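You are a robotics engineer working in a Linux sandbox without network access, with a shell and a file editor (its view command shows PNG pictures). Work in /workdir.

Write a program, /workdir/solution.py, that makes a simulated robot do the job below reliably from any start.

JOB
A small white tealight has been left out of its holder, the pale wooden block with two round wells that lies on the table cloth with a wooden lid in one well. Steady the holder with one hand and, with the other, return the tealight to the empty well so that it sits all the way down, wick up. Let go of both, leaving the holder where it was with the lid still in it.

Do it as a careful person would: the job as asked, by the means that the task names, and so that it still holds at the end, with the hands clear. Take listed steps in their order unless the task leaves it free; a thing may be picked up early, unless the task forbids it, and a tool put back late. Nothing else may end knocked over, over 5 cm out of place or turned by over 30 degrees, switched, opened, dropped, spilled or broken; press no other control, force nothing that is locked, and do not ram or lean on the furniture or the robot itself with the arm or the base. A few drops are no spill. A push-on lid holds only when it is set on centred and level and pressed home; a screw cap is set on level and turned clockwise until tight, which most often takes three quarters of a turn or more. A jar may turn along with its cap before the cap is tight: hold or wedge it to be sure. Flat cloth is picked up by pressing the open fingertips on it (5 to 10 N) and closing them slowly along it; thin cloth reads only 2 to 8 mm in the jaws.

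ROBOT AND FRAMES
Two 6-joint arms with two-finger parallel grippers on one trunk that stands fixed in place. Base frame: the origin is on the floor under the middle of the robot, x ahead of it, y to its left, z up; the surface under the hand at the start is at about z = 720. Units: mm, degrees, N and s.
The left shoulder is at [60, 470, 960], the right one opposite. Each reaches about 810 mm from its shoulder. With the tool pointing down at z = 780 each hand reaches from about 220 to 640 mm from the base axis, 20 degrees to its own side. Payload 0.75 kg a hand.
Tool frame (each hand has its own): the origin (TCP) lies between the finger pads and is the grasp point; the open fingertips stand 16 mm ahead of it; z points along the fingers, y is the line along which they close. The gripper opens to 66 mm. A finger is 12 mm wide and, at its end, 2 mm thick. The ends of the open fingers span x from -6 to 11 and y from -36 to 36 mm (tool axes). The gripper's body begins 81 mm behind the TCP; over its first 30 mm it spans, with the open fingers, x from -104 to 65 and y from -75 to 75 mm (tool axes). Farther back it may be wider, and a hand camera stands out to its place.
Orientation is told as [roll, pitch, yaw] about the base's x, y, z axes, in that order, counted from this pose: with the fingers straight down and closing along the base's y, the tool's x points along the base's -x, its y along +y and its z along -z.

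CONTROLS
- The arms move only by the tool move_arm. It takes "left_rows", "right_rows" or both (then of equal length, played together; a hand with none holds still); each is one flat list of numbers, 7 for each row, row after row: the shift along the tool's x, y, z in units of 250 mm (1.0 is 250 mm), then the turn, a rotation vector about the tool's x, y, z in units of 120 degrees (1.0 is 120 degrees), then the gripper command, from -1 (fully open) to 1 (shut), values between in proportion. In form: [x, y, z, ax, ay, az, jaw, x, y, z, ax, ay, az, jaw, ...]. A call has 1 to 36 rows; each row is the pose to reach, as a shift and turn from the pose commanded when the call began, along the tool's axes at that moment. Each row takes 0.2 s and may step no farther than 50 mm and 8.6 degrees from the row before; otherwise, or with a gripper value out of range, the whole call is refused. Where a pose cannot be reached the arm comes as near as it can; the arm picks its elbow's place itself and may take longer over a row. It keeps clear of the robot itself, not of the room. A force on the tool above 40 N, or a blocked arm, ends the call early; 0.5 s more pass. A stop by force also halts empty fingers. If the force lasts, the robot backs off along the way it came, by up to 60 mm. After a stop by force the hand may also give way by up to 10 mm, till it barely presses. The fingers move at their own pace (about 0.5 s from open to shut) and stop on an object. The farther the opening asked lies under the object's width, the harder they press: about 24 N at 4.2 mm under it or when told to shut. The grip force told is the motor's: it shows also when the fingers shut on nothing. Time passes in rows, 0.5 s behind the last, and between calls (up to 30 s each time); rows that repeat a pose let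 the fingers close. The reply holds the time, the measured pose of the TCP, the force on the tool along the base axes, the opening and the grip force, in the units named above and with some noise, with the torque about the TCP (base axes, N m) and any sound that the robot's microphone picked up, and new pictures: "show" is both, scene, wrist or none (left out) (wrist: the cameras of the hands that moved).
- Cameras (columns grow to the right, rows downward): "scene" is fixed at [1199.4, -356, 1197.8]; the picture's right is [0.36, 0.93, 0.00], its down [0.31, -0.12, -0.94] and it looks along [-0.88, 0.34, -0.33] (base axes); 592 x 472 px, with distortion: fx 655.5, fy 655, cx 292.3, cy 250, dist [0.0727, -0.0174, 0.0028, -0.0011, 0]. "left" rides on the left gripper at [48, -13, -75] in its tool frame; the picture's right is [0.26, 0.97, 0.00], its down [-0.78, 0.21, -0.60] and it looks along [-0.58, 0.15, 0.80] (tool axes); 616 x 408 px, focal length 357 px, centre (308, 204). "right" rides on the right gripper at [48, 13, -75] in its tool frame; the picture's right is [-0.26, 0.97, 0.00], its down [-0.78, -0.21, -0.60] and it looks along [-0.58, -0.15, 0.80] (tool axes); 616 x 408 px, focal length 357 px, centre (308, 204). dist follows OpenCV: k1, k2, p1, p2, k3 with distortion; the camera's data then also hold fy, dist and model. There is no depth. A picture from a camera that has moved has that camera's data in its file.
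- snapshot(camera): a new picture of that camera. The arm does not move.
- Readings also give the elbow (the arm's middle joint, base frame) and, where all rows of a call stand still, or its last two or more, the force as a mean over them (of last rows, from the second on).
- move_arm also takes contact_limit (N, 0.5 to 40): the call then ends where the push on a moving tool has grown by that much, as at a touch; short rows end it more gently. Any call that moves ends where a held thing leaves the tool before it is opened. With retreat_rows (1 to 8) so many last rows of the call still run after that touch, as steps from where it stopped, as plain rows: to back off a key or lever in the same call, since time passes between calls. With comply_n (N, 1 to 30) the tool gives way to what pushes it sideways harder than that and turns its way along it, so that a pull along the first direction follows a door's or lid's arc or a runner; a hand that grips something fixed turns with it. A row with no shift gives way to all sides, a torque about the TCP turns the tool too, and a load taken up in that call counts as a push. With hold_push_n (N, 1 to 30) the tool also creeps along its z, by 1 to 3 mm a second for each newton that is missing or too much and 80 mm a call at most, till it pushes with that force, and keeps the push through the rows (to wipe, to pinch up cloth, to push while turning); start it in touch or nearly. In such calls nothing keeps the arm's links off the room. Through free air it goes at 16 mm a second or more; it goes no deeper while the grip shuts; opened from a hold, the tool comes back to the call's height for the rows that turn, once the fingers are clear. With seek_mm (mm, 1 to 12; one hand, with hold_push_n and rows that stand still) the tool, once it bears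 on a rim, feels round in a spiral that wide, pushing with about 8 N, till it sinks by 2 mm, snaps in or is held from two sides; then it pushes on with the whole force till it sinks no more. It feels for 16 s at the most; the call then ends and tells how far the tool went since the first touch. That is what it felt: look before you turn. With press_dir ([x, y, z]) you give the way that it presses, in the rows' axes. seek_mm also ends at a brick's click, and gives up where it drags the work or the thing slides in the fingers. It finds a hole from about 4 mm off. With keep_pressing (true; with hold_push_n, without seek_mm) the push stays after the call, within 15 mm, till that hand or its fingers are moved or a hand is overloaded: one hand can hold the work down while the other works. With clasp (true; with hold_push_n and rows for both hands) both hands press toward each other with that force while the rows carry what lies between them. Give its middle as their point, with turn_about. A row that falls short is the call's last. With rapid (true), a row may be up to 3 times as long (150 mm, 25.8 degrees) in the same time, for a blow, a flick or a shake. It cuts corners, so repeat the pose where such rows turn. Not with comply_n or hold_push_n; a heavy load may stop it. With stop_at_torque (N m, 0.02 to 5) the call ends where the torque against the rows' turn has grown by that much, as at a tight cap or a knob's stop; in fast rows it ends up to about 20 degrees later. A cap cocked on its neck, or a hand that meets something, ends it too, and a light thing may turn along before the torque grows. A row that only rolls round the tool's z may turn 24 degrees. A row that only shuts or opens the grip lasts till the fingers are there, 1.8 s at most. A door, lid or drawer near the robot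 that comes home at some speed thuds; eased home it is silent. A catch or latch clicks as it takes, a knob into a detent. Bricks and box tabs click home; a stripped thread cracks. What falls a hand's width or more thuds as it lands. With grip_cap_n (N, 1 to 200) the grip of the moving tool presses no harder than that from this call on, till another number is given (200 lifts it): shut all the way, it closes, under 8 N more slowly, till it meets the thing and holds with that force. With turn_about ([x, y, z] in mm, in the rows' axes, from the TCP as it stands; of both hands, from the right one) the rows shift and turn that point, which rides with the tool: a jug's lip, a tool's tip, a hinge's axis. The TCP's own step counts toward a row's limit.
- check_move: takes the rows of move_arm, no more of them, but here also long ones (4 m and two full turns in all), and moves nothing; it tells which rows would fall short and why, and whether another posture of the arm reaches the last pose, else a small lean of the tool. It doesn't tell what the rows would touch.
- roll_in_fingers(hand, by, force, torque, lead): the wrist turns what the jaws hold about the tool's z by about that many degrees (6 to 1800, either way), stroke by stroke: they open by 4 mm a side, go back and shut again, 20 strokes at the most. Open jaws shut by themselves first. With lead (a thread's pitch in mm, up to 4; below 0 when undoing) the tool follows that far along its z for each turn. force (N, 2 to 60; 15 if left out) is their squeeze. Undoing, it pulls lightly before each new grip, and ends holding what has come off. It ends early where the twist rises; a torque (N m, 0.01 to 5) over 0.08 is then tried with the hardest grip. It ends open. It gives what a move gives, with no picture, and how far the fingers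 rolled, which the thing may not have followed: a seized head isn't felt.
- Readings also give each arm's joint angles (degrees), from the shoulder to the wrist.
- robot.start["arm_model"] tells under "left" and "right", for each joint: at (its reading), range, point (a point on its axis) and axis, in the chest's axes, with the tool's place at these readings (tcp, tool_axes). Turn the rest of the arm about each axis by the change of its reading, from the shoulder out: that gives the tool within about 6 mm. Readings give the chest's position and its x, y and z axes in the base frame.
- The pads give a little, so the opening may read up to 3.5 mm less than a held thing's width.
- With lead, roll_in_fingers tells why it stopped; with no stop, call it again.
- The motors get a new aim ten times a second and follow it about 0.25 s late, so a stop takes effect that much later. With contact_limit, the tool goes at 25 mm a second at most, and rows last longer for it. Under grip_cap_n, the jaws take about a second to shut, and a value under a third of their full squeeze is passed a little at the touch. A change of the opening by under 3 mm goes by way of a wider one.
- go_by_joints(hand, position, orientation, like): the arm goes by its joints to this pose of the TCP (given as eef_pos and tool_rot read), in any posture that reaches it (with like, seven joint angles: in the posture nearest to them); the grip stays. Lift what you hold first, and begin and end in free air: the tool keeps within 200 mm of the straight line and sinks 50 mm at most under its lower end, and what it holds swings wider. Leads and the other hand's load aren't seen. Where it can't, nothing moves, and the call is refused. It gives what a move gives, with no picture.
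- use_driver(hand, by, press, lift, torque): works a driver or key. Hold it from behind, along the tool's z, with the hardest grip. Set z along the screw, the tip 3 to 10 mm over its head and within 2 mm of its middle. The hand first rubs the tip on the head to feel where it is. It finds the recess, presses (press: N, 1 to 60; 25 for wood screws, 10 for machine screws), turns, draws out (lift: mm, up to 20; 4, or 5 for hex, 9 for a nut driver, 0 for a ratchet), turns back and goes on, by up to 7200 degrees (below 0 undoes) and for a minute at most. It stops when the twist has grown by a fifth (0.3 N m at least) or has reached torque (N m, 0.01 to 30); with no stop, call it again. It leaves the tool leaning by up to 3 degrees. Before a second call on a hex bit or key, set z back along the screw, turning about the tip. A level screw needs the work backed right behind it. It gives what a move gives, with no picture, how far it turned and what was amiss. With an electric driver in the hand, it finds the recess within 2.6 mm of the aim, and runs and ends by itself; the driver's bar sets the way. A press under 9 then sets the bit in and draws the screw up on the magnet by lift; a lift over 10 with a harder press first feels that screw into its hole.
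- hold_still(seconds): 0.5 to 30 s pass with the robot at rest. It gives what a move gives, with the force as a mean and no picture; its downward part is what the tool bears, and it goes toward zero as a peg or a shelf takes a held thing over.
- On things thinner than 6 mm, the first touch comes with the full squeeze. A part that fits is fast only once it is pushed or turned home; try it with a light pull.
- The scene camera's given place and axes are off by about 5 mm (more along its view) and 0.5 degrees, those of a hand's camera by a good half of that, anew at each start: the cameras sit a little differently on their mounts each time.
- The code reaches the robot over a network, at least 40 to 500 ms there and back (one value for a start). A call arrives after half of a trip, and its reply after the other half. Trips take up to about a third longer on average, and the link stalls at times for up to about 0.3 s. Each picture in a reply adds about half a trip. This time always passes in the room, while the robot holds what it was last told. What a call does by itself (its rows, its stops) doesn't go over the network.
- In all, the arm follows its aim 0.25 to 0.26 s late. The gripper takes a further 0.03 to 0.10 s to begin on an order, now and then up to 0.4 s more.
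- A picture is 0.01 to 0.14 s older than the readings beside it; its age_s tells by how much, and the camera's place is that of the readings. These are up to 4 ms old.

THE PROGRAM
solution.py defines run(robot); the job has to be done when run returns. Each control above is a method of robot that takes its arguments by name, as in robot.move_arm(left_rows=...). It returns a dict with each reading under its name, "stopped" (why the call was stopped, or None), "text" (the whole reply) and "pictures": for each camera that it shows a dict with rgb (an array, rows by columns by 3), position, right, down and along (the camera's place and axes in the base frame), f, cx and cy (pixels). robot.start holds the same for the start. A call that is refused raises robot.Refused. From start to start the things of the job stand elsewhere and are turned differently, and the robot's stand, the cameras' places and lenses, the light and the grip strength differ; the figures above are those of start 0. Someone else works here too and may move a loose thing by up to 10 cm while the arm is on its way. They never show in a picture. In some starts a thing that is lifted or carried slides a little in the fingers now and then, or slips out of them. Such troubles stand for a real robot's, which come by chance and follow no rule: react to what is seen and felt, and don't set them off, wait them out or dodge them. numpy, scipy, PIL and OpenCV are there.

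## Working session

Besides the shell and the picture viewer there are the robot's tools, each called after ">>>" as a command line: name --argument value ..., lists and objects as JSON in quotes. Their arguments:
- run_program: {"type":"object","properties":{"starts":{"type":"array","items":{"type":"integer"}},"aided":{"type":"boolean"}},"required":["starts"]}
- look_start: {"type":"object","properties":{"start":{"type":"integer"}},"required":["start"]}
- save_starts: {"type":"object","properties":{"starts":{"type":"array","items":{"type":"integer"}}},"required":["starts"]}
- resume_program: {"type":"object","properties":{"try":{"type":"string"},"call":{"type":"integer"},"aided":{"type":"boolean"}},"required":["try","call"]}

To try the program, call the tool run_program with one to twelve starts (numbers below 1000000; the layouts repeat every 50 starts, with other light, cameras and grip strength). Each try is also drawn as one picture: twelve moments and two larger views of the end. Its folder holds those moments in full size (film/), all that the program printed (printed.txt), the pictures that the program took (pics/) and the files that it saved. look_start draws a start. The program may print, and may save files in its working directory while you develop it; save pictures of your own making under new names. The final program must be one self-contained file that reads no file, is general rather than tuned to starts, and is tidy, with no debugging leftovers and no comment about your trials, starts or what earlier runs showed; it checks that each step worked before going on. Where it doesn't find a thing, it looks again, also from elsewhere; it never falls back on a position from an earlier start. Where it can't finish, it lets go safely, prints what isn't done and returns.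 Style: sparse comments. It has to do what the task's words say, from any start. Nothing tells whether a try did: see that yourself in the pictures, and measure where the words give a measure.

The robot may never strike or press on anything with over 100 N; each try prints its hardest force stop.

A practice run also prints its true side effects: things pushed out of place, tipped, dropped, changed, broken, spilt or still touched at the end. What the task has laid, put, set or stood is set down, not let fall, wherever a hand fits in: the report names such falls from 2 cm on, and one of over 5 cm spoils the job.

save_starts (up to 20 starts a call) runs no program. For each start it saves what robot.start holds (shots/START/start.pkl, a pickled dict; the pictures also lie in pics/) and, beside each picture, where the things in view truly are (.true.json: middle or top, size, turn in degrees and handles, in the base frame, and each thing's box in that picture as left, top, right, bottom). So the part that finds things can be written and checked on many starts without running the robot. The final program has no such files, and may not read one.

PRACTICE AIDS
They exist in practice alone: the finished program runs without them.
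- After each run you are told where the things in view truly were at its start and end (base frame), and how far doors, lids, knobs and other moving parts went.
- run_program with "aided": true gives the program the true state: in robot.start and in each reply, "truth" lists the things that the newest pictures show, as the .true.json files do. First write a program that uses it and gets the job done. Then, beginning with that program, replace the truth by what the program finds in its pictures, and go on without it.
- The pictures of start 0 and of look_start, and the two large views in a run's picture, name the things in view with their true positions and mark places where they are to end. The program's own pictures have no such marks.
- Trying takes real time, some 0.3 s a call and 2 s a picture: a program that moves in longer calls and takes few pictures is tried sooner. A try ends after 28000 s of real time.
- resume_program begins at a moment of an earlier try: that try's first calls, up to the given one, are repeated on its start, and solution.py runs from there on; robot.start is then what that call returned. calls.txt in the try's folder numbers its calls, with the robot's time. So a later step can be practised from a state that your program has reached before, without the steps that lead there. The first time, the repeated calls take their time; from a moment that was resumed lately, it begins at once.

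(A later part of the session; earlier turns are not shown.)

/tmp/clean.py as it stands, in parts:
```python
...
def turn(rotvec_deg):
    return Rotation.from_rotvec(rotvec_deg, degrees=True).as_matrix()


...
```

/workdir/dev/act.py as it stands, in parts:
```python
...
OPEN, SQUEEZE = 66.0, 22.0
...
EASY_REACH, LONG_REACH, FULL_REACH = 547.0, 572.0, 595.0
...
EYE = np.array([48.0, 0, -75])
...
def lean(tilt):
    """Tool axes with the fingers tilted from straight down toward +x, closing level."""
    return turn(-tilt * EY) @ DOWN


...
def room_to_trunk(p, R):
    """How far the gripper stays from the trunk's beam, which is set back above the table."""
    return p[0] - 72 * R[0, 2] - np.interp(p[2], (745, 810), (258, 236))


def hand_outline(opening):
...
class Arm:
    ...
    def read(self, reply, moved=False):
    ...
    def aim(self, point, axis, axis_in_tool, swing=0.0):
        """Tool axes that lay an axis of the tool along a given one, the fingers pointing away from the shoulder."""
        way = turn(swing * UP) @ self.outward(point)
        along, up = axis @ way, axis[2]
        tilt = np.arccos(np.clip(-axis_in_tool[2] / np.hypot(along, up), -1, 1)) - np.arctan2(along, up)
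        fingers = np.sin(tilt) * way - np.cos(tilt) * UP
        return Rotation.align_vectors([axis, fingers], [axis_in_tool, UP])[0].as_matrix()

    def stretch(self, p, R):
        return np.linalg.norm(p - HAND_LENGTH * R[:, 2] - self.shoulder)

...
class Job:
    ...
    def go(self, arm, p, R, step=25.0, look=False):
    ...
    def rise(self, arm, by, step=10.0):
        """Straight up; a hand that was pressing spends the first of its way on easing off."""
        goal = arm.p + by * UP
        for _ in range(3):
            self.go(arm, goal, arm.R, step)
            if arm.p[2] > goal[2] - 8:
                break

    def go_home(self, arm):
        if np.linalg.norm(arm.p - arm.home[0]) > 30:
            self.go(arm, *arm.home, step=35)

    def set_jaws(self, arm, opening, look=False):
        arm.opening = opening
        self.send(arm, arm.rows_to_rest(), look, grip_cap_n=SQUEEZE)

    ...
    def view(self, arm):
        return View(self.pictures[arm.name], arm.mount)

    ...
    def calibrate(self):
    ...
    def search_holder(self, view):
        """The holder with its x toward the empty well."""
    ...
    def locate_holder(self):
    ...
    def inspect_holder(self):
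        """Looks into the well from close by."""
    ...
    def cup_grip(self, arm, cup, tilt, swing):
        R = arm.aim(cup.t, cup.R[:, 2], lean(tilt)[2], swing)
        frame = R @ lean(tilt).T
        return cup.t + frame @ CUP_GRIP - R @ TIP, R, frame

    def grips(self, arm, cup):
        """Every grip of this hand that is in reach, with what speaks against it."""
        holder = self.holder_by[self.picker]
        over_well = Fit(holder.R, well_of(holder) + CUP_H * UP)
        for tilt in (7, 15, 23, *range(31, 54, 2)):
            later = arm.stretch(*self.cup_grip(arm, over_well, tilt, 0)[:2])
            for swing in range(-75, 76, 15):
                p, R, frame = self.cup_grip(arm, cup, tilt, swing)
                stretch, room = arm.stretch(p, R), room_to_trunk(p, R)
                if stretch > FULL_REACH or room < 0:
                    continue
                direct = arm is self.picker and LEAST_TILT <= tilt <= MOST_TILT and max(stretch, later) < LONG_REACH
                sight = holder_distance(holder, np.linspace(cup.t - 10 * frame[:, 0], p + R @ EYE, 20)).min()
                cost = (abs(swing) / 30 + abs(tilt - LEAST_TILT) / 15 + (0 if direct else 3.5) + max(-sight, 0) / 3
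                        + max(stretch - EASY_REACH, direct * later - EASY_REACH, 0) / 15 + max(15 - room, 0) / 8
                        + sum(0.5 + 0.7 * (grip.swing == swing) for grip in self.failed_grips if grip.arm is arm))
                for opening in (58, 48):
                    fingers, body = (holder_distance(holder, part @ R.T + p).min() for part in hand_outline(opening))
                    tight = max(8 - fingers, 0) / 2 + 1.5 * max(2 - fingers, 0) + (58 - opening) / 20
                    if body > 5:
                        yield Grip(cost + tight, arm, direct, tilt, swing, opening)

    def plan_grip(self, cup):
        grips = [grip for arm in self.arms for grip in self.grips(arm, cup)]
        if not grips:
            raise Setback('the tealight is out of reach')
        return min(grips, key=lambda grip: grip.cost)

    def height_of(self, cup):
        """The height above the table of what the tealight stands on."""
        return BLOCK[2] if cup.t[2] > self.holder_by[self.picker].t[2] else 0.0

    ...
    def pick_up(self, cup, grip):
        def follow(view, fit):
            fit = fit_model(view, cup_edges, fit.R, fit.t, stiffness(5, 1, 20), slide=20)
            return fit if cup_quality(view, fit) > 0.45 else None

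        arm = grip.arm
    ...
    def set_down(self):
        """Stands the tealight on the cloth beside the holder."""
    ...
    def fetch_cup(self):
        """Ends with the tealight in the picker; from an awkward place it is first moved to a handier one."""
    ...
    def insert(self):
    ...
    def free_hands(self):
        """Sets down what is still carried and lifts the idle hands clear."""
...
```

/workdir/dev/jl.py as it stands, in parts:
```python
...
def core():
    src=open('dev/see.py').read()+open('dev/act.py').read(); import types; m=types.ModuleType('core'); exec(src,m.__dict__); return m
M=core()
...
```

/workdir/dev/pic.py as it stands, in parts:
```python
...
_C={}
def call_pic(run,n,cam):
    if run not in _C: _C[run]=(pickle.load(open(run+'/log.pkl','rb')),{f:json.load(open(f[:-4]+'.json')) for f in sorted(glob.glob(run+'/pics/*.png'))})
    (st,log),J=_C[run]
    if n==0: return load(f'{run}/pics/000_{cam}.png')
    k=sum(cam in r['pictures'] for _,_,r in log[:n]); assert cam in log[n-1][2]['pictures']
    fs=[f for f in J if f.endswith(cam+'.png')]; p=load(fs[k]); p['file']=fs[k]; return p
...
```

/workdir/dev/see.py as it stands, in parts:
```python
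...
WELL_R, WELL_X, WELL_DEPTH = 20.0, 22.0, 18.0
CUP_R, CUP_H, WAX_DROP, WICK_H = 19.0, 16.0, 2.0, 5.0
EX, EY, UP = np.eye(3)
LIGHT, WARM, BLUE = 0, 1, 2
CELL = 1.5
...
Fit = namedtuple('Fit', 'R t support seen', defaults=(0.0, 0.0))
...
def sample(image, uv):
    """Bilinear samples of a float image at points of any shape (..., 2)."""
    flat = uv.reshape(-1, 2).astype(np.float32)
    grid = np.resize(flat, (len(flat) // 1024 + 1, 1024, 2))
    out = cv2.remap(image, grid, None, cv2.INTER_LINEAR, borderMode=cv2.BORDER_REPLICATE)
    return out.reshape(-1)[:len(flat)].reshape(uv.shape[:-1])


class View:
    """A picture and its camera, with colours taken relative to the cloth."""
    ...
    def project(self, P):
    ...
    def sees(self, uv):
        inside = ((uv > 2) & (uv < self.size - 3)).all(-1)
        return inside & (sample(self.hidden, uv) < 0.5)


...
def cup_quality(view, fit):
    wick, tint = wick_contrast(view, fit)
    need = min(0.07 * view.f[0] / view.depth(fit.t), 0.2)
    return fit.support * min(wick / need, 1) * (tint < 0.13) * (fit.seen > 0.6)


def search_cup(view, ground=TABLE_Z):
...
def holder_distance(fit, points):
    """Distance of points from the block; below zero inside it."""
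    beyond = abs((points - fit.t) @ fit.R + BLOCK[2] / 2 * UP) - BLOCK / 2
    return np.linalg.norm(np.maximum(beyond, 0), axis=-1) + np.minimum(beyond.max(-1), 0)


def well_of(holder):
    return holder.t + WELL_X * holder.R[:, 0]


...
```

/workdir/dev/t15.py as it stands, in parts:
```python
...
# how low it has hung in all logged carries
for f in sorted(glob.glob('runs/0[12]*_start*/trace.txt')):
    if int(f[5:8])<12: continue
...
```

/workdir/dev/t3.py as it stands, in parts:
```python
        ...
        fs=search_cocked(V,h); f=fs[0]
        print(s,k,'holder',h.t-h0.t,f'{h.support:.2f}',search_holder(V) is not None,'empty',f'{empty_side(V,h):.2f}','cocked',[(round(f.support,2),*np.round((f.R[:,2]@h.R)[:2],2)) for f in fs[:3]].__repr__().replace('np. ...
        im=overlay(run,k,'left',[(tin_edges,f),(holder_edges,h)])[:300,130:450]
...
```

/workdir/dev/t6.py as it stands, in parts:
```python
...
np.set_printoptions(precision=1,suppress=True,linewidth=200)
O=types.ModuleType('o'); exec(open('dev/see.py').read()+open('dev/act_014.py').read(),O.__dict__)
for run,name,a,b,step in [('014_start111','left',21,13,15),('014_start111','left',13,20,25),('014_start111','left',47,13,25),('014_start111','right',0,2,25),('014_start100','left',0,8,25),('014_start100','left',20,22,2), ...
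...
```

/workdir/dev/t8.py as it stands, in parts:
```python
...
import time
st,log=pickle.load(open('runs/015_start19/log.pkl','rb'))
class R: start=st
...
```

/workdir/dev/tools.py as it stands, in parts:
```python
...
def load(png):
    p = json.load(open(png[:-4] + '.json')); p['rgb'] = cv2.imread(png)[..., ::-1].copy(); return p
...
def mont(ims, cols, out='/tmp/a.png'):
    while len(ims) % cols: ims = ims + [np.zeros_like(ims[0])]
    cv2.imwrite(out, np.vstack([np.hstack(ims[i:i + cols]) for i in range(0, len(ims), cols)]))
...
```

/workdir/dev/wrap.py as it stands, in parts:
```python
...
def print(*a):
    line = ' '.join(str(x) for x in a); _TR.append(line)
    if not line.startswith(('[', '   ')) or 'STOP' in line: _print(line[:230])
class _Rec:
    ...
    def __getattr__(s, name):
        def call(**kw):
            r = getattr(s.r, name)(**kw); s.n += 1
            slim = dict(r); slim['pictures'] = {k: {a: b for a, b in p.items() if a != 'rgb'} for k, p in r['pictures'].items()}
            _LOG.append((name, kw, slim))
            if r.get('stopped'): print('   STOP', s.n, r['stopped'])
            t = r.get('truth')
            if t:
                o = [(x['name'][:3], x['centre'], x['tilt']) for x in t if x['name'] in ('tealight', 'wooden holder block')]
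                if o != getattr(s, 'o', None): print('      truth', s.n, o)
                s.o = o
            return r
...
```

View /tmp/a.png

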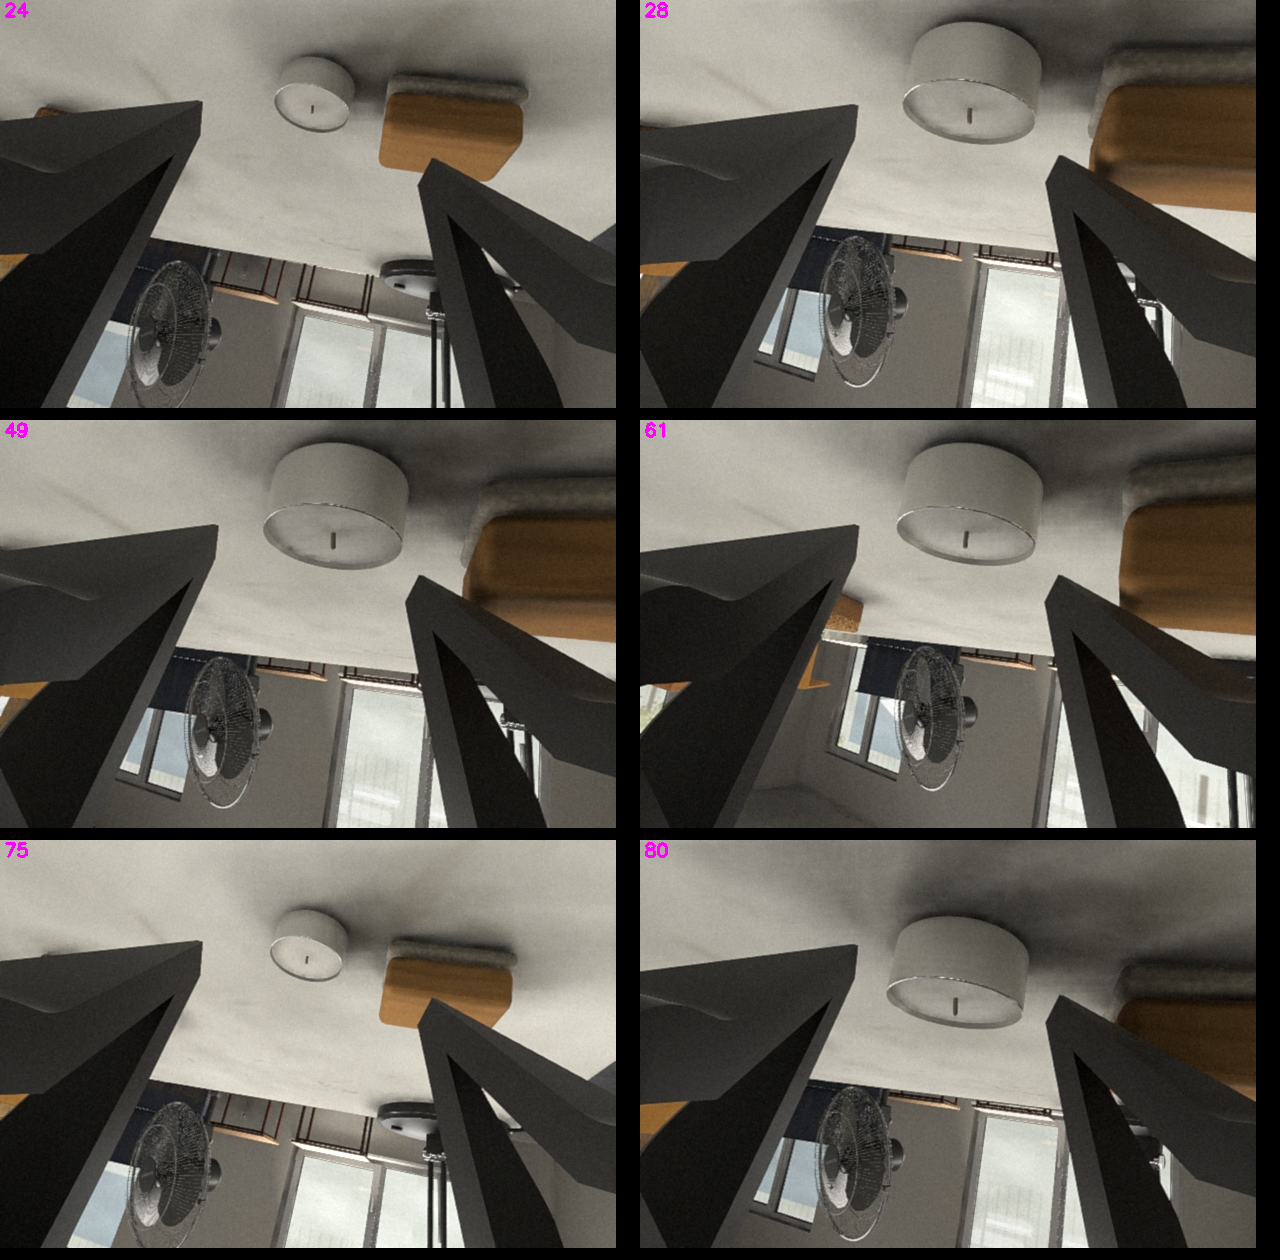

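```bash
cd /workdir && cp dev/act.py dev/act_035.py && cp dev/see.py dev/see_035.py && python3 - <<'EOF'
s=open('dev/see.py').read(); a=open('dev/act.py').read()
def rep(t,o,n):
    assert t.count(o)==1,o
    return t.replace(o,n)
s=rep(s,'''def well_of(holder):''','''def clutter_near(view, ground):
    """A function for the distance of points from the coloured things that stand round a pose on the cloth."""
    k = np.arange(-120.0, 121)
    x, y = np.meshgrid(k, k)
    solid = np.ones(x.shape, bool)
    for height in (6, 26):
        uv = view.project(np.stack([x, y, np.full_like(x, height)], -1) @ ground.R.T + ground.t)
        solid &= view.sees(uv) & (sample(view.warm, uv) > 0.25 * sample(view.light, uv))
    solid = cv2.morphologyEx(np.uint8(solid), cv2.MORPH_OPEN, np.ones((5, 5), np.uint8))
    room = cv2.distanceTransform(1 - solid, cv2.DIST_L2, 5) - cv2.distanceTransform(solid, cv2.DIST_L2, 5)

    def distance(points):
        local = (points - ground.t) @ ground.R
        return np.maximum(sample(room, local[:, :2] - k[0]), local[:, 2] - CLUTTER_HEIGHT)

    return distance


def well_of(holder):''')
s=rep(s,"CUP_R, CUP_H, WAX_DROP, WICK_H = 19.0, 16.0, 2.0, 5.0\n","CUP_R, CUP_H, WAX_DROP, WICK_H = 19.0, 16.0, 2.0, 5.0\nCLUTTER_HEIGHT = 32.0\n")
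a=rep(a,"def grips(self, arm, cup):","def grips(self, arm, cup, clutter):")
a=rep(a,"""                    fingers, body = (holder_distance(holder, part @ R.T + p).min() for part in hand_outline(opening))
""","""                    parts = [part @ R.T + p for part in hand_outline(opening)]
                    fingers, body = (min(holder_distance(holder, part).min(), clutter(part).min()) for part in parts)
""")
a=rep(a,"""        grips = [grip for arm in self.arms for grip in self.grips(arm, cup)]
""","""        ground = Fit(cup.R, cup.t - (CUP_H + self.height_of(cup)) * cup.R[:, 2])
        clutter = clutter_near(self.view(self.picker), ground)
        grips = [grip for arm in self.arms for grip in self.grips(arm, cup, clutter)]
""")
a=rep(a,"""            return fit if cup_quality(view, fit) > 0.45 else None
""","""            return fit if cup_quality(view, fit) > 0.45 else search_cup(view, fit.t[2] - CUP_H)
""")
open('dev/see.py','w').write(s); open('dev/act.py','w').write(a)
EOF
cat > dev/t25.py <<'EOF'
import sys,time; sys.path.insert(0,'dev')
from pic import *
np.set_printoptions(precision=1,suppress=True,linewidth=200)
run='runs/036_start1013'
st,log=pickle.load(open('runs/037_start1013/log.pkl','rb'))
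st['pictures']={c:load(f'{run}/pics/000_{c}.png') for c in ('scene','left','right')}
class R: start=st
J=M.Job(R); J.calibrate(); A=J.picker=J.arms[0]; J.steadier=J.arms[1]; J.axis=M.EY
J.holder_by[A]=J.search_holder(M.View(load(run+'/pics/009_left.png'),A.mount))
ims=[]
for n in (14,24,43,75):
    p=J.pictures['left']=load(f'{run}/pics/{n:03d}_left.png'); V=J.view(A); cup=M.search_cup(V)
    t0=time.time(); g=J.plan_grip(cup); print(n,cup.t,g[0],g[2:],'%.2fs'%(time.time()-t0))
    ground=M.Fit(cup.R,cup.t-16*cup.R[:,2]); cl=M.clutter_near(V,ground)
    for g2 in sorted(J.grips(A,cup,cl),key=lambda g:g.cost)[:6]:
        pp,RR,_=J.cup_grip(A,cup,g2.tilt,g2.swing); print('    %.1f'%g2.cost,g2[2:],'gap %.1f'%cl(M.hand_outline(g2.opening)[0]@RR.T+pp).min(),'stretch %.0f'%A.stretch(pp,RR))
    for tl,sw,op in ((39,0,58),(39,0,48),(43,-15,58)):
        pp,RR,_=J.cup_grip(A,cup,tl,sw); print('    ref',tl,sw,op,'gap %.1f'%cl(M.hand_outline(op)[0]@RR.T+pp).min())
    im=np.ascontiguousarray(p['rgb'][...,::-1]); G=np.c_[np.mgrid[-100:100:2,-100:100:2].reshape(2,-1).T,np.zeros(10000)]; P=G@ground.R.T+ground.t
    d=cl(P); e=P[(d<0)&(d>-3)]
    for h,c in ((0,(0,255,0)),(30,(255,0,0))):
        for u in V.project(e+h*ground.R[:,2]): cv2.circle(im,tuple(np.round(u).astype(int)),1,c,-1)
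    ims.append(im)
mont(ims,2)
EOF
python3 dev/t25.py 2>&1 | sed 's/np.float64//g; s/np.True_/T/; s/np.False_/F/'
```

```text
Traceback (most recent call last):
  File "/workdir/dev/t25.py", line 13, in <module>
    t0=time.time(); g=J.plan_grip(cup); print(n,cup.t,g[0],g[2:],'%.2fs'%(time.time()-t0))
                      ~~~~~~~~~~~^^^^^
  File "<string>", line 1013, in plan_grip
  File "<string>", line 1022, in height_of
AttributeError: 'NoneType' object has no attribute 't'
```

View /tmp/a.png

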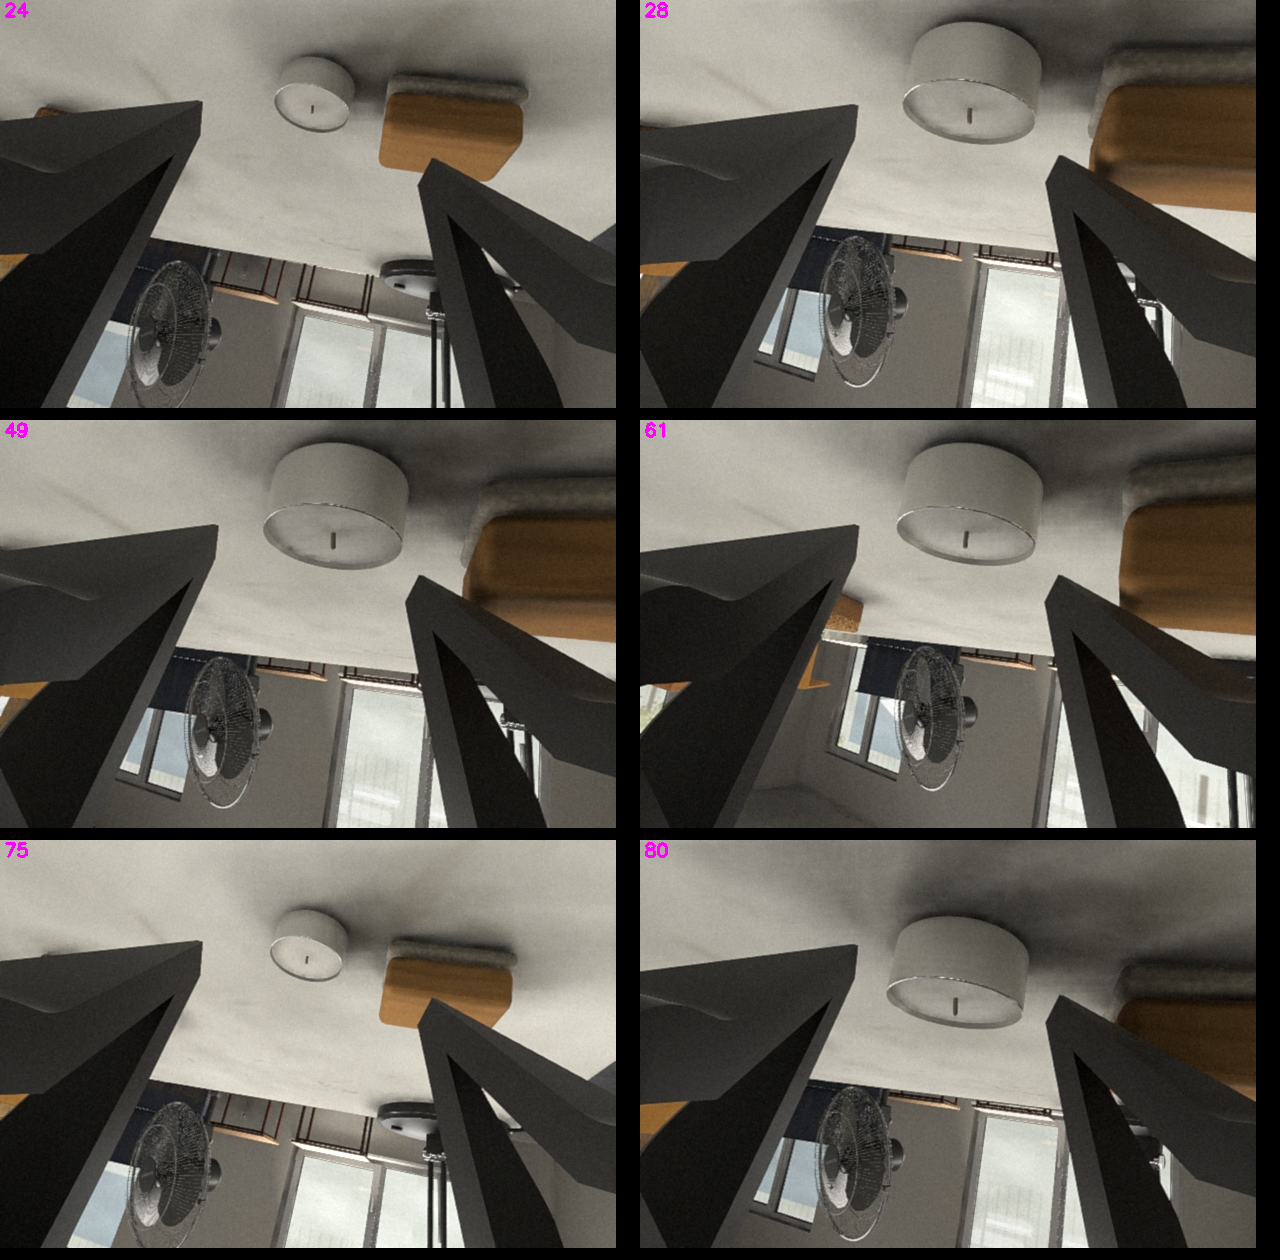

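```bash
cd /workdir && sed -i 's/009_left/011_left/' dev/t25.py && python3 dev/t25.py 2>&1 | sed 's/np.float64//g; s/np.True_/T/; s/np.False_/F/'
```

```text
14 [564.4  49.4 724.7] 0.3902156130397998 (T, 35, 0, 58) 0.17s
    0.4 (T, 35, 0, 58) gap 70.3 stretch 549
    0.4 (T, 37, 0, 58) gap 70.0 stretch 543
    0.5 (T, 39, 0, 58) gap 69.6 stretch 537
    0.7 (T, 41, 0, 58) gap 69.7 stretch 531
    0.7 (T, 33, 0, 58) gap 70.7 stretch 555
    0.8 (T, 43, 0, 58) gap 70.0 stretch 526
    ref 39 0 58 gap 69.6
    ref 39 0 48 gap 74.6
    ref 43 -15 58 gap 61.2
24 [632.1 115.3 726.4] 3.8192043780955602 (T, 45, 30, 48) 0.10s
    3.8 (T, 45, 30, 48) gap 6.4 stretch 556
    4.2 (T, 41, 15, 48) gap 3.4 stretch 550
    4.2 (T, 43, 15, 48) gap 3.2 stretch 545
    4.4 (T, 43, 30, 48) gap 5.5 stretch 559
    4.4 (T, 39, 15, 48) gap 3.4 stretch 555
    4.5 (T, 45, 15, 48) gap 2.9 stretch 540
    ref 39 0 58 gap -6.4
    ref 39 0 48 gap -2.7
    ref 43 -15 58 gap -9.6
43 [631.5 114.6 725.8] 2.973914294015617 (T, 45, 30, 48) 0.16s
    3.0 (T, 45, 30, 48) gap 9.1 stretch 555
    3.1 (T, 43, 30, 48) gap 8.4 stretch 559
    3.5 (T, 41, 15, 48) gap 4.7 stretch 549
    3.5 (T, 39, 15, 48) gap 5.1 stretch 555
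    3.5 (T, 41, 30, 48) gap 7.4 stretch 563
    3.5 (T, 43, 15, 48) gap 4.5 stretch 544
    ref 39 0 58 gap -3.9
    ref 39 0 48 gap 1.5
    ref 43 -15 58 gap -8.1
75 [631.2 114.4 725.9] 1.4835514629502313 (T, 39, 0, 48) 0.15s
    1.5 (T, 39, 0, 48) gap 7.9 stretch 553
    1.5 (T, 41, 0, 48) gap 7.4 stretch 547
    1.7 (T, 43, 0, 48) gap 7.2 stretch 542
    1.8 (T, 43, 15, 48) gap 8.1 stretch 545
    1.9 (T, 37, 0, 48) gap 7.7 stretch 559
    1.9 (T, 45, 15, 48) gap 8.6 stretch 540
    ref 39 0 58 gap 3.7
    ref 39 0 48 gap 7.9
    ref 43 -15 58 gap -4.6
```

View /tmp/a.png

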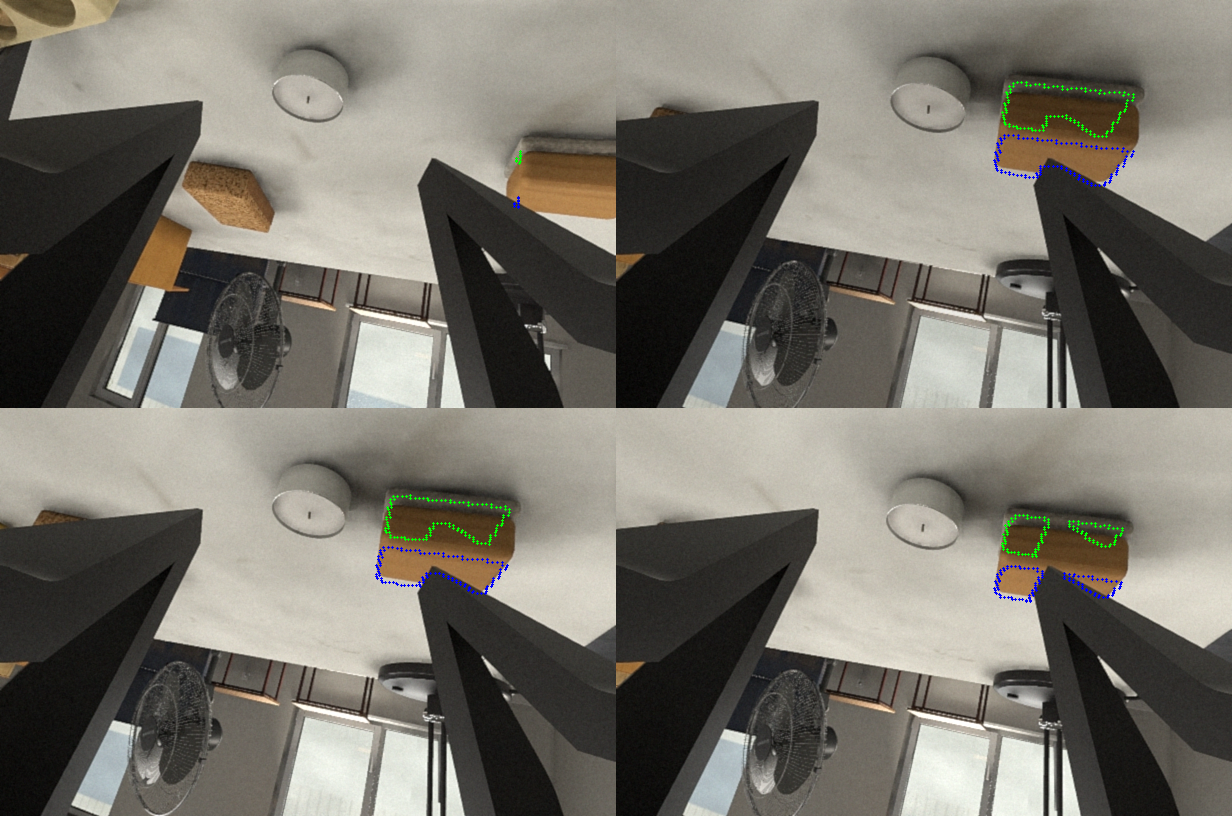

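```bash
cd /workdir && cat > dev/t26.py <<'EOF'
import sys,time; sys.path.insert(0,'dev')
from pic import *
np.set_printoptions(precision=1,suppress=True,linewidth=200)
out=[]
for run in sorted(glob.glob('runs/0[123]*')):
    if not os.path.exists(run+'/trace.txt') or not os.path.exists(run+'/log.pkl') or run<'runs/015': continue
    ns=[int(m) for m in re.findall(r'^\[(\d+)\] plan_grip',open(run+'/trace.txt').read(),re.M)]
    for n in ns:
        try:
            V=view(run,n)
        except Exception as e: continue
        cup=M.search_cup(V)
        if cup is None: continue
        ground=M.Fit(cup.R,cup.t-16*cup.R[:,2]); cl=M.clutter_near(V,ground); d=cl(ground.t[None])[0]
        st,log=_C[run][0] if False else pickle.load(open(run+'/log.pkl','rb'))
        T={}
        for f,k,r in log[:n]:
            for x in r.get('truth') or []: T[x['name']]=x
        td=None
        if 'tealight' in T and 'wooden holder block' in T:
            h=T['wooden holder block']; c=np.array(T['tealight']['centre']); H=M.Fit(M.turn(h.get('yaw',h.get('turn',-90))*M.UP),np.array(h['centre'])+[0,0,17]); td=M.holder_distance(H,c[None])[0]
        if d<70:
            print(run[5:],n,'clutter %.0f'%d,'true holder',None if td is None else round(float(td)),flush=True)
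            p=call_pic(run,n,'left'); im=np.ascontiguousarray(p['rgb'][...,::-1]); G=np.c_[np.mgrid[-100:100:2,-100:100:2].reshape(2,-1).T,np.zeros(10000)]; P=G@ground.R.T+ground.t
            dd=cl(P); e=P[(dd<0)&(dd>-3)]
            for h,c in ((0,(0,255,0)),(32,(255,0,0))):
                for u in V.project(e+h*ground.R[:,2]): cv2.circle(im,tuple(np.round(u).astype(int)),1,c,-1)
            cv2.putText(im,f'{run[5:]} {n} d{d:.0f}',(4,24),0,.8,(255,0,255),2); out.append((d,cv2.resize(im,(410,272))))
        else: print('.',end='',flush=True)
out.sort(key=lambda x:x[0]); pickle.dump(out,open('/tmp/cl.pkl','wb'))
mont([im for d,im in out[::max(1,len(out)//15)][:15]],3)
EOF
timeout 570 python3 dev/t26.py 2>&1 | tr '\n' ';' | cut -c1-5000
```

```text
....015_start113 14 clutter 68 true holder 72;...015_start113 37 clutter 58 true holder 66;......015_start19 58 clutter 51 true holder 55;015_start6 8 clutter 61 true holder 56;015_start6 9 clutter 67 true holder 56;.............017_start154 36 clutter 23 true holder 28;017_start154 45 clutter 19 true holder 24;017_start154 46 clutter 23 true holder 24;017_start154 53 clutter 28 true holder 29;017_start154 54 clutter 30 true holder 29;017_start154 65 clutter 30 true holder 31;017_start154 66 clutter 35 true holder 31;.017_start155 31 clutter 25 true holder 26;017_start156 6 clutter 68 true holder 57;.017_start157 30 clutter 49 true holder 38;017_start157 34 clutter 40 true holder 38;..017_start158 45 clutter 52 true holder 219;017_start158 46 clutter 51 true holder 219;017_start159 6 clutter 59 true holder 38;.017_start159 55 clutter 51 true holder 57;.017_start160 38 clutter 40 true holder 24;017_start160 39 clutter 36 true holder 24;.017_start161 30 clutter 30 true holder 27;017_start161 31 clutter 30 true holder 26;.018_start200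 39 clutter 33 true holder 33;018_start200 55 clutter 38 true holder 43;.018_start201 36 clutter 32 true holder 36;.018_start202 31 clutter 43 true holder 42;.018_start202 57 clutter 43 true holder 48;.018_start203 12 clutter 50 true holder 55;..018_start204 31 clutter 27 true holder 28;018_start204 50 clutter 60 true holder 66;..018_start205 38 clutter 28 true holder 27;.018_start206 34 clutter 42 true holder 40;018_start206 50 clutter 52 true holder 57;.018_start207 34 clutter 40 true holder 35;018_start207 43 clutter 67 true holder 72;.018_start208 35 clutter 37 true holder 33;018_start208 51 clutter 62 true holder 68;018_start209 6 clutter 68 true holder 38;018_start209 34 clutter 58 true holder 54;018_start209 50 clutter 38 true holder 44;.018_start210 32 clutter 35 true holder 23;.018_start211 31 clutter 31 true holder 28;.020_start66 9 clutter 45 true holder 50;021_start114 9 clutter 60 true holder 175;021_start116 9 clutter 47 true holder 52;...021_start16 9 clutter 48 true holder 53;021_start166 9 clutter 45 true holder 51;....021_start266 9 clutter 48 true holder 53;021_start269 15 clutter 33 true holder 32;.........031_start537 52 clutter 54 true holder 57;..............033_start137 36 clutter 35 true holder 37;..........034_start31 9 clutter 68 true holder 143;.........034_start837 54 clutter 56 true holder 60;..037_start1014 9 clutter 60 true holder 175;
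```

View /tmp/a.png

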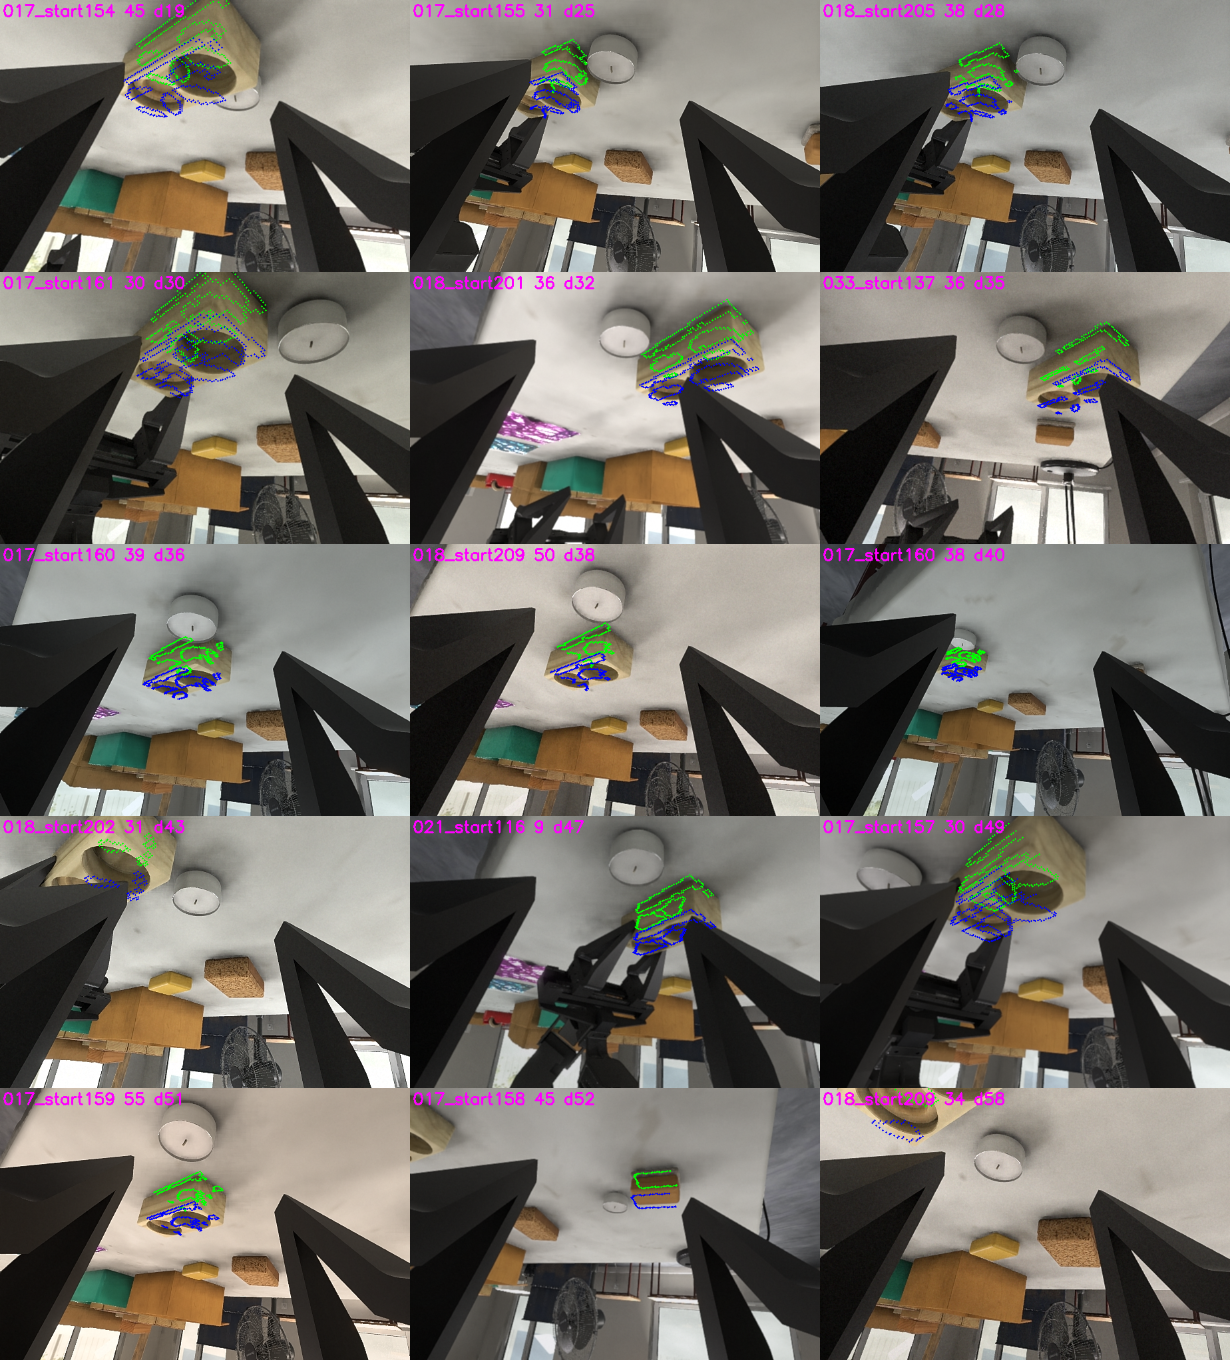

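```bash
cd /workdir && python3 - <<'EOF'
s=open('dev/see.py').read(); a=open('dev/act.py').read()
def rep(t,o,n):
    assert t.count(o)==1,o
    return t.replace(o,n)
i=s.index('def clutter_near'); j=s.index('def well_of')
s=s[:i]+'''def obstacles_near(view, ground, holder):
    """The distance of points from the holder and from what else stands, seen by its colour, round a spot."""
    k = np.arange(-120.0, 121)
    grid = np.stack([*np.meshgrid(k, k), np.zeros((len(k), len(k)))], -1) @ ground.R.T + ground.t
    solid = holder_distance(holder, grid) > 15
    for height in (6, 26):
        uv = view.project(grid + height * ground.R[:, 2])
        solid &= view.sees(uv) & (sample(view.warm, uv) > 0.25 * sample(view.light, uv))
    solid = cv2.morphologyEx(np.uint8(solid), cv2.MORPH_OPEN, np.ones((5, 5), np.uint8))
    room = cv2.distanceTransform(1 - solid, cv2.DIST_L2, 5) - cv2.distanceTransform(solid, cv2.DIST_L2, 5)

    def distance(points):
        local = (points - ground.t) @ ground.R
        others = np.maximum(sample(np.minimum(room, 100), local[:, :2] - k[0]), local[:, 2] - CLUTTER_HEIGHT)
        return np.minimum(holder_distance(holder, points), others)

    return distance


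'''+s[j:]
s=rep(s,"sample(np.minimum(room, 100), local","sample(room, local")
s=rep(s,"    room = cv2.distanceTransform(1 - solid, cv2.DIST_L2, 5) - cv2.distanceTransform(solid, cv2.DIST_L2, 5)\n",
"    outside, inside = (cv2.distanceTransform(mask, cv2.DIST_L2, 5) for mask in (1 - solid, solid))\n    room = np.minimum(outside - inside, 100)\n")
a=rep(a,"def grips(self, arm, cup, clutter):","def grips(self, arm, cup, distance):")
a=rep(a,"""                    parts = [part @ R.T + p for part in hand_outline(opening)]
                    fingers, body = (min(holder_distance(holder, part).min(), clutter(part).min()) for part in parts)
""","""                    fingers, body = (distance(part @ R.T + p).min() for part in hand_outline(opening))
""")
a=rep(a,"sight = holder_distance(holder, np.linspace(cup.t - 10 * frame[:, 0], p + R @ EYE, 20)).min()","sight = distance(np.linspace(cup.t - 10 * frame[:, 0], p + R @ EYE, 20)).min()")
a=rep(a,"""        clutter = clutter_near(self.view(self.picker), ground)
        grips = [grip for arm in self.arms for grip in self.grips(arm, cup, clutter)]
""","""        distance = obstacles_near(self.view(self.picker), ground, self.holder_by[self.picker])
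        grips = [grip for arm in self.arms for grip in self.grips(arm, cup, distance)]
""")
open('dev/see.py','w').write(s); open('dev/act.py','w').write(a)
EOF
sed -i 's/cl=M.clutter_near(V,ground)/cl=M.obstacles_near(V,ground,J.holder_by[A])/' dev/t25.py; python3 dev/t25.py 2>&1 | sed 's/np.float64//g; s/np.True_/T/; s/np.False_/F/' | grep -v "^    [0-9]"
python3 -c "
import json
for x in json.load(open('shots/0/pics/000_scene.true.json'))['things']: print(x)" | cut -c1-250
```

```text
14 [564.4  49.4 724.7] 0.3902156130397998 (T, 35, 0, 58) 0.22s
    ref 39 0 58 gap 45.8
    ref 39 0 48 gap 50.4
    ref 43 -15 58 gap 50.3
24 [632.1 115.3 726.4] 3.8192043780955602 (T, 45, 30, 48) 0.18s
    ref 39 0 58 gap -6.4
    ref 39 0 48 gap -2.7
    ref 43 -15 58 gap -9.6
43 [631.5 114.6 725.8] 2.973914294015617 (T, 45, 30, 48) 0.13s
    ref 39 0 58 gap -3.9
    ref 39 0 48 gap 1.5
    ref 43 -15 58 gap -8.1
75 [631.2 114.4 725.9] 1.4835514629502313 (T, 39, 0, 48) 0.19s
    ref 39 0 58 gap 3.7
    ref 39 0 48 gap 7.9
    ref 43 -15 58 gap -4.6
{'name': 'wooden holder block', 'centre': [420.0, -50.0, 736.0], 'size': [92.0, 45.0, 33.0], 'yaw': -90.0, 'tilt': 0, 'foot_top_z': [720.0, 753.0], 'box': [254, 340, 325, 385]}
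{'name': 'tealight', 'centre': [337.0, 59.0, 728.0], 'size': [38.0, 38.0, 17.0], 'yaw': -14.0, 'tilt': 0, 'foot_top_z': [720.0, 737.0], 'box': [323, 320, 346, 340]}
{'name': 'block', 'top': [420.0, -29.0, 735.0], 'size': [39.0, 39.0], 'yaw': -90.0}
{'name': 'round wooden lid', 'centre': [420.0, -72.0, 740.0], 'size': [38.0, 38.0, 11.0], 'yaw': -90.0, 'tilt': 0, 'foot_top_z': [735.0, 746.0], 'box': [263, 353, 288, 361]}
{'name': 'beeswax block', 'centre': [650.0, -230.0, 732.0], 'size': [75.0, 50.0, 24.0], 'yaw': -78.0, 'tilt': 0, 'foot_top_z': [720.0, 744.0], 'box': [165, 468, 250, 502]}
{'name': 'foil wrapping sheet', 'centre': [410.0, -450.0, 721.0], 'corners': [[495.0, -367.0, 721.0], [338.0, -355.0, 721.0], [324.0, -534.0, 720.0], [484.0, -545.0, 720.0]], 'top_z': 726.0, 'own_corners': [[338.0, -355.0, 721.0], [324.0, -534.0, 720
{'name': 'felt waxing block', 'centre': [600.0, 180.0, 735.0], 'size': [60.0, 42.0, 30.0], 'yaw': -98.0, 'tilt': 0, 'foot_top_z': [720.0, 750.0], 'box': [474, 378, 532, 418]}
{'name': 'sanding block', 'centre': [670.0, -100.0, 735.0], 'size': [110.0, 62.0, 30.0], 'yaw': -15.0, 'tilt': 0, 'foot_top_z': [720.0, 750.0], 'box': [296, 437, 370, 501]}
```

```bash
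cd /workdir && cat > dev/x6.py <<'EOF'

# spot relative to the felt block's middle, chosen by the tealight's first x
_SPOTS=[(-8,-62),(-55,-10),(-40,-58),(20,-62),(-52,25),(-5,-56)]
_run0=_run
def _run(robot):
    T={x['name']:x for x in robot.start['truth']}; H=np.array(T['wooden holder block']['centre']); F=H+[180,230,0]
    job=Job(robot); job.calibrate(); job.locate_holder(); view,holder=job.inspect_holder()
    for _ in range(3):
        try: job.free_hands(); job.fetch_cup(); break
        except Setback as e: print('prep',e)
    k=int(T['tealight']['centre'][0]+T['tealight']['centre'][1])%6
    x,y=_SPOTS[k]; arm=job.picker
    Fs=np.r_[F[:2]+(holder.t-H)[:2]+[-6,4],job.table_z+15]; FR=turn(-98*UP)
    def dist(P):
        b=abs((P-Fs)@FR)-[30,21,15]; return np.linalg.norm(np.maximum(b,0),axis=-1)+np.minimum(b.max(-1),0)
    spot=np.array([Fs[0]+x,Fs[1]+y,job.table_z+CUP_H])
    tilt=np.degrees(np.arctan2(-job.in_hand.R[0,2],-job.in_hand.R[2,2]))
    best=None
    for swing in range(-60,71,10):
        for t in (tilt,tilt+6,tilt-6):
            R=arm.aim(spot,holder.R[:,2],lean(t)[2],swing); p=spot-R@job.in_hand.t
            if arm.stretch(p,R)>FULL_REACH-20 or room_to_trunk(p,R)<0: continue
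            f,b=(dist(part@R.T+p).min() for part in hand_outline(46))
            c=max(9-f,0)*2+max(5-b,0)*2+abs(swing)/60+abs(t-tilt)/6
            if best is None or c<best[0]: best=(c,swing,t,f,b,p,R)
    print('SPOT',k,spot,best and np.array(best[:5]))
    if best is None: job.set_down()
    else:
        p,R=best[5:]
        for h,s in ((52,20),(10,8),(-2,3)): job.go(arm,p+h*UP,R,s)
        job.carrier=None; job.set_jaws(arm,46); job.rise(arm,80)
    arm.opening=OPEN; job.go_home(arm)
    r=robot.hold_still(seconds=1); start=dict(robot.start); start.update({k:v for k,v in r.items() if k!='pictures'})
    rs={c:robot.snapshot(camera=c) for c in ('left','right','scene')}
    start['pictures']={c:r['pictures'][c] for c,r in rs.items()}
    print('SECOND at',robot.n,{x['name'][:4]:(x['centre'],x.get('yaw')) for r in rs.values() for x in r['truth'] if x['name'][:4] in ('felt','teal')})
    first=robot.start; robot.start=start
    try: _run0(robot)
    finally: robot.start=first
EOF
cat dev/see.py dev/act.py dev/wrap.py dev/x6.py > solution.py; python3 - <<'EOF'
L={0:(337,59),1:(373,40),2:(508,2),4:(435,163),5:(389,155),6:(499,2),7:(453,96),8:(357,25),9:(461,29),10:(459,26),11:(325,106),12:(535,46),14:(525,100),16:(346,-13),18:(495,132),19:(339,164),20:(525,-4),21:(251,78),22:(543,95),24:(329,109),33:(407,174),45:(289,125)}
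for k in range(6): print(k,[s for s,(x,y) in L.items() if (x+y)%6==k])
EOF
```

```text
0 [0, 2, 24, 45]
1 [14]
2 [22]
3 [6, 7, 16, 18]
4 [4, 5, 8, 9]
5 [1, 10, 11, 12, 19, 20, 21, 33]
```

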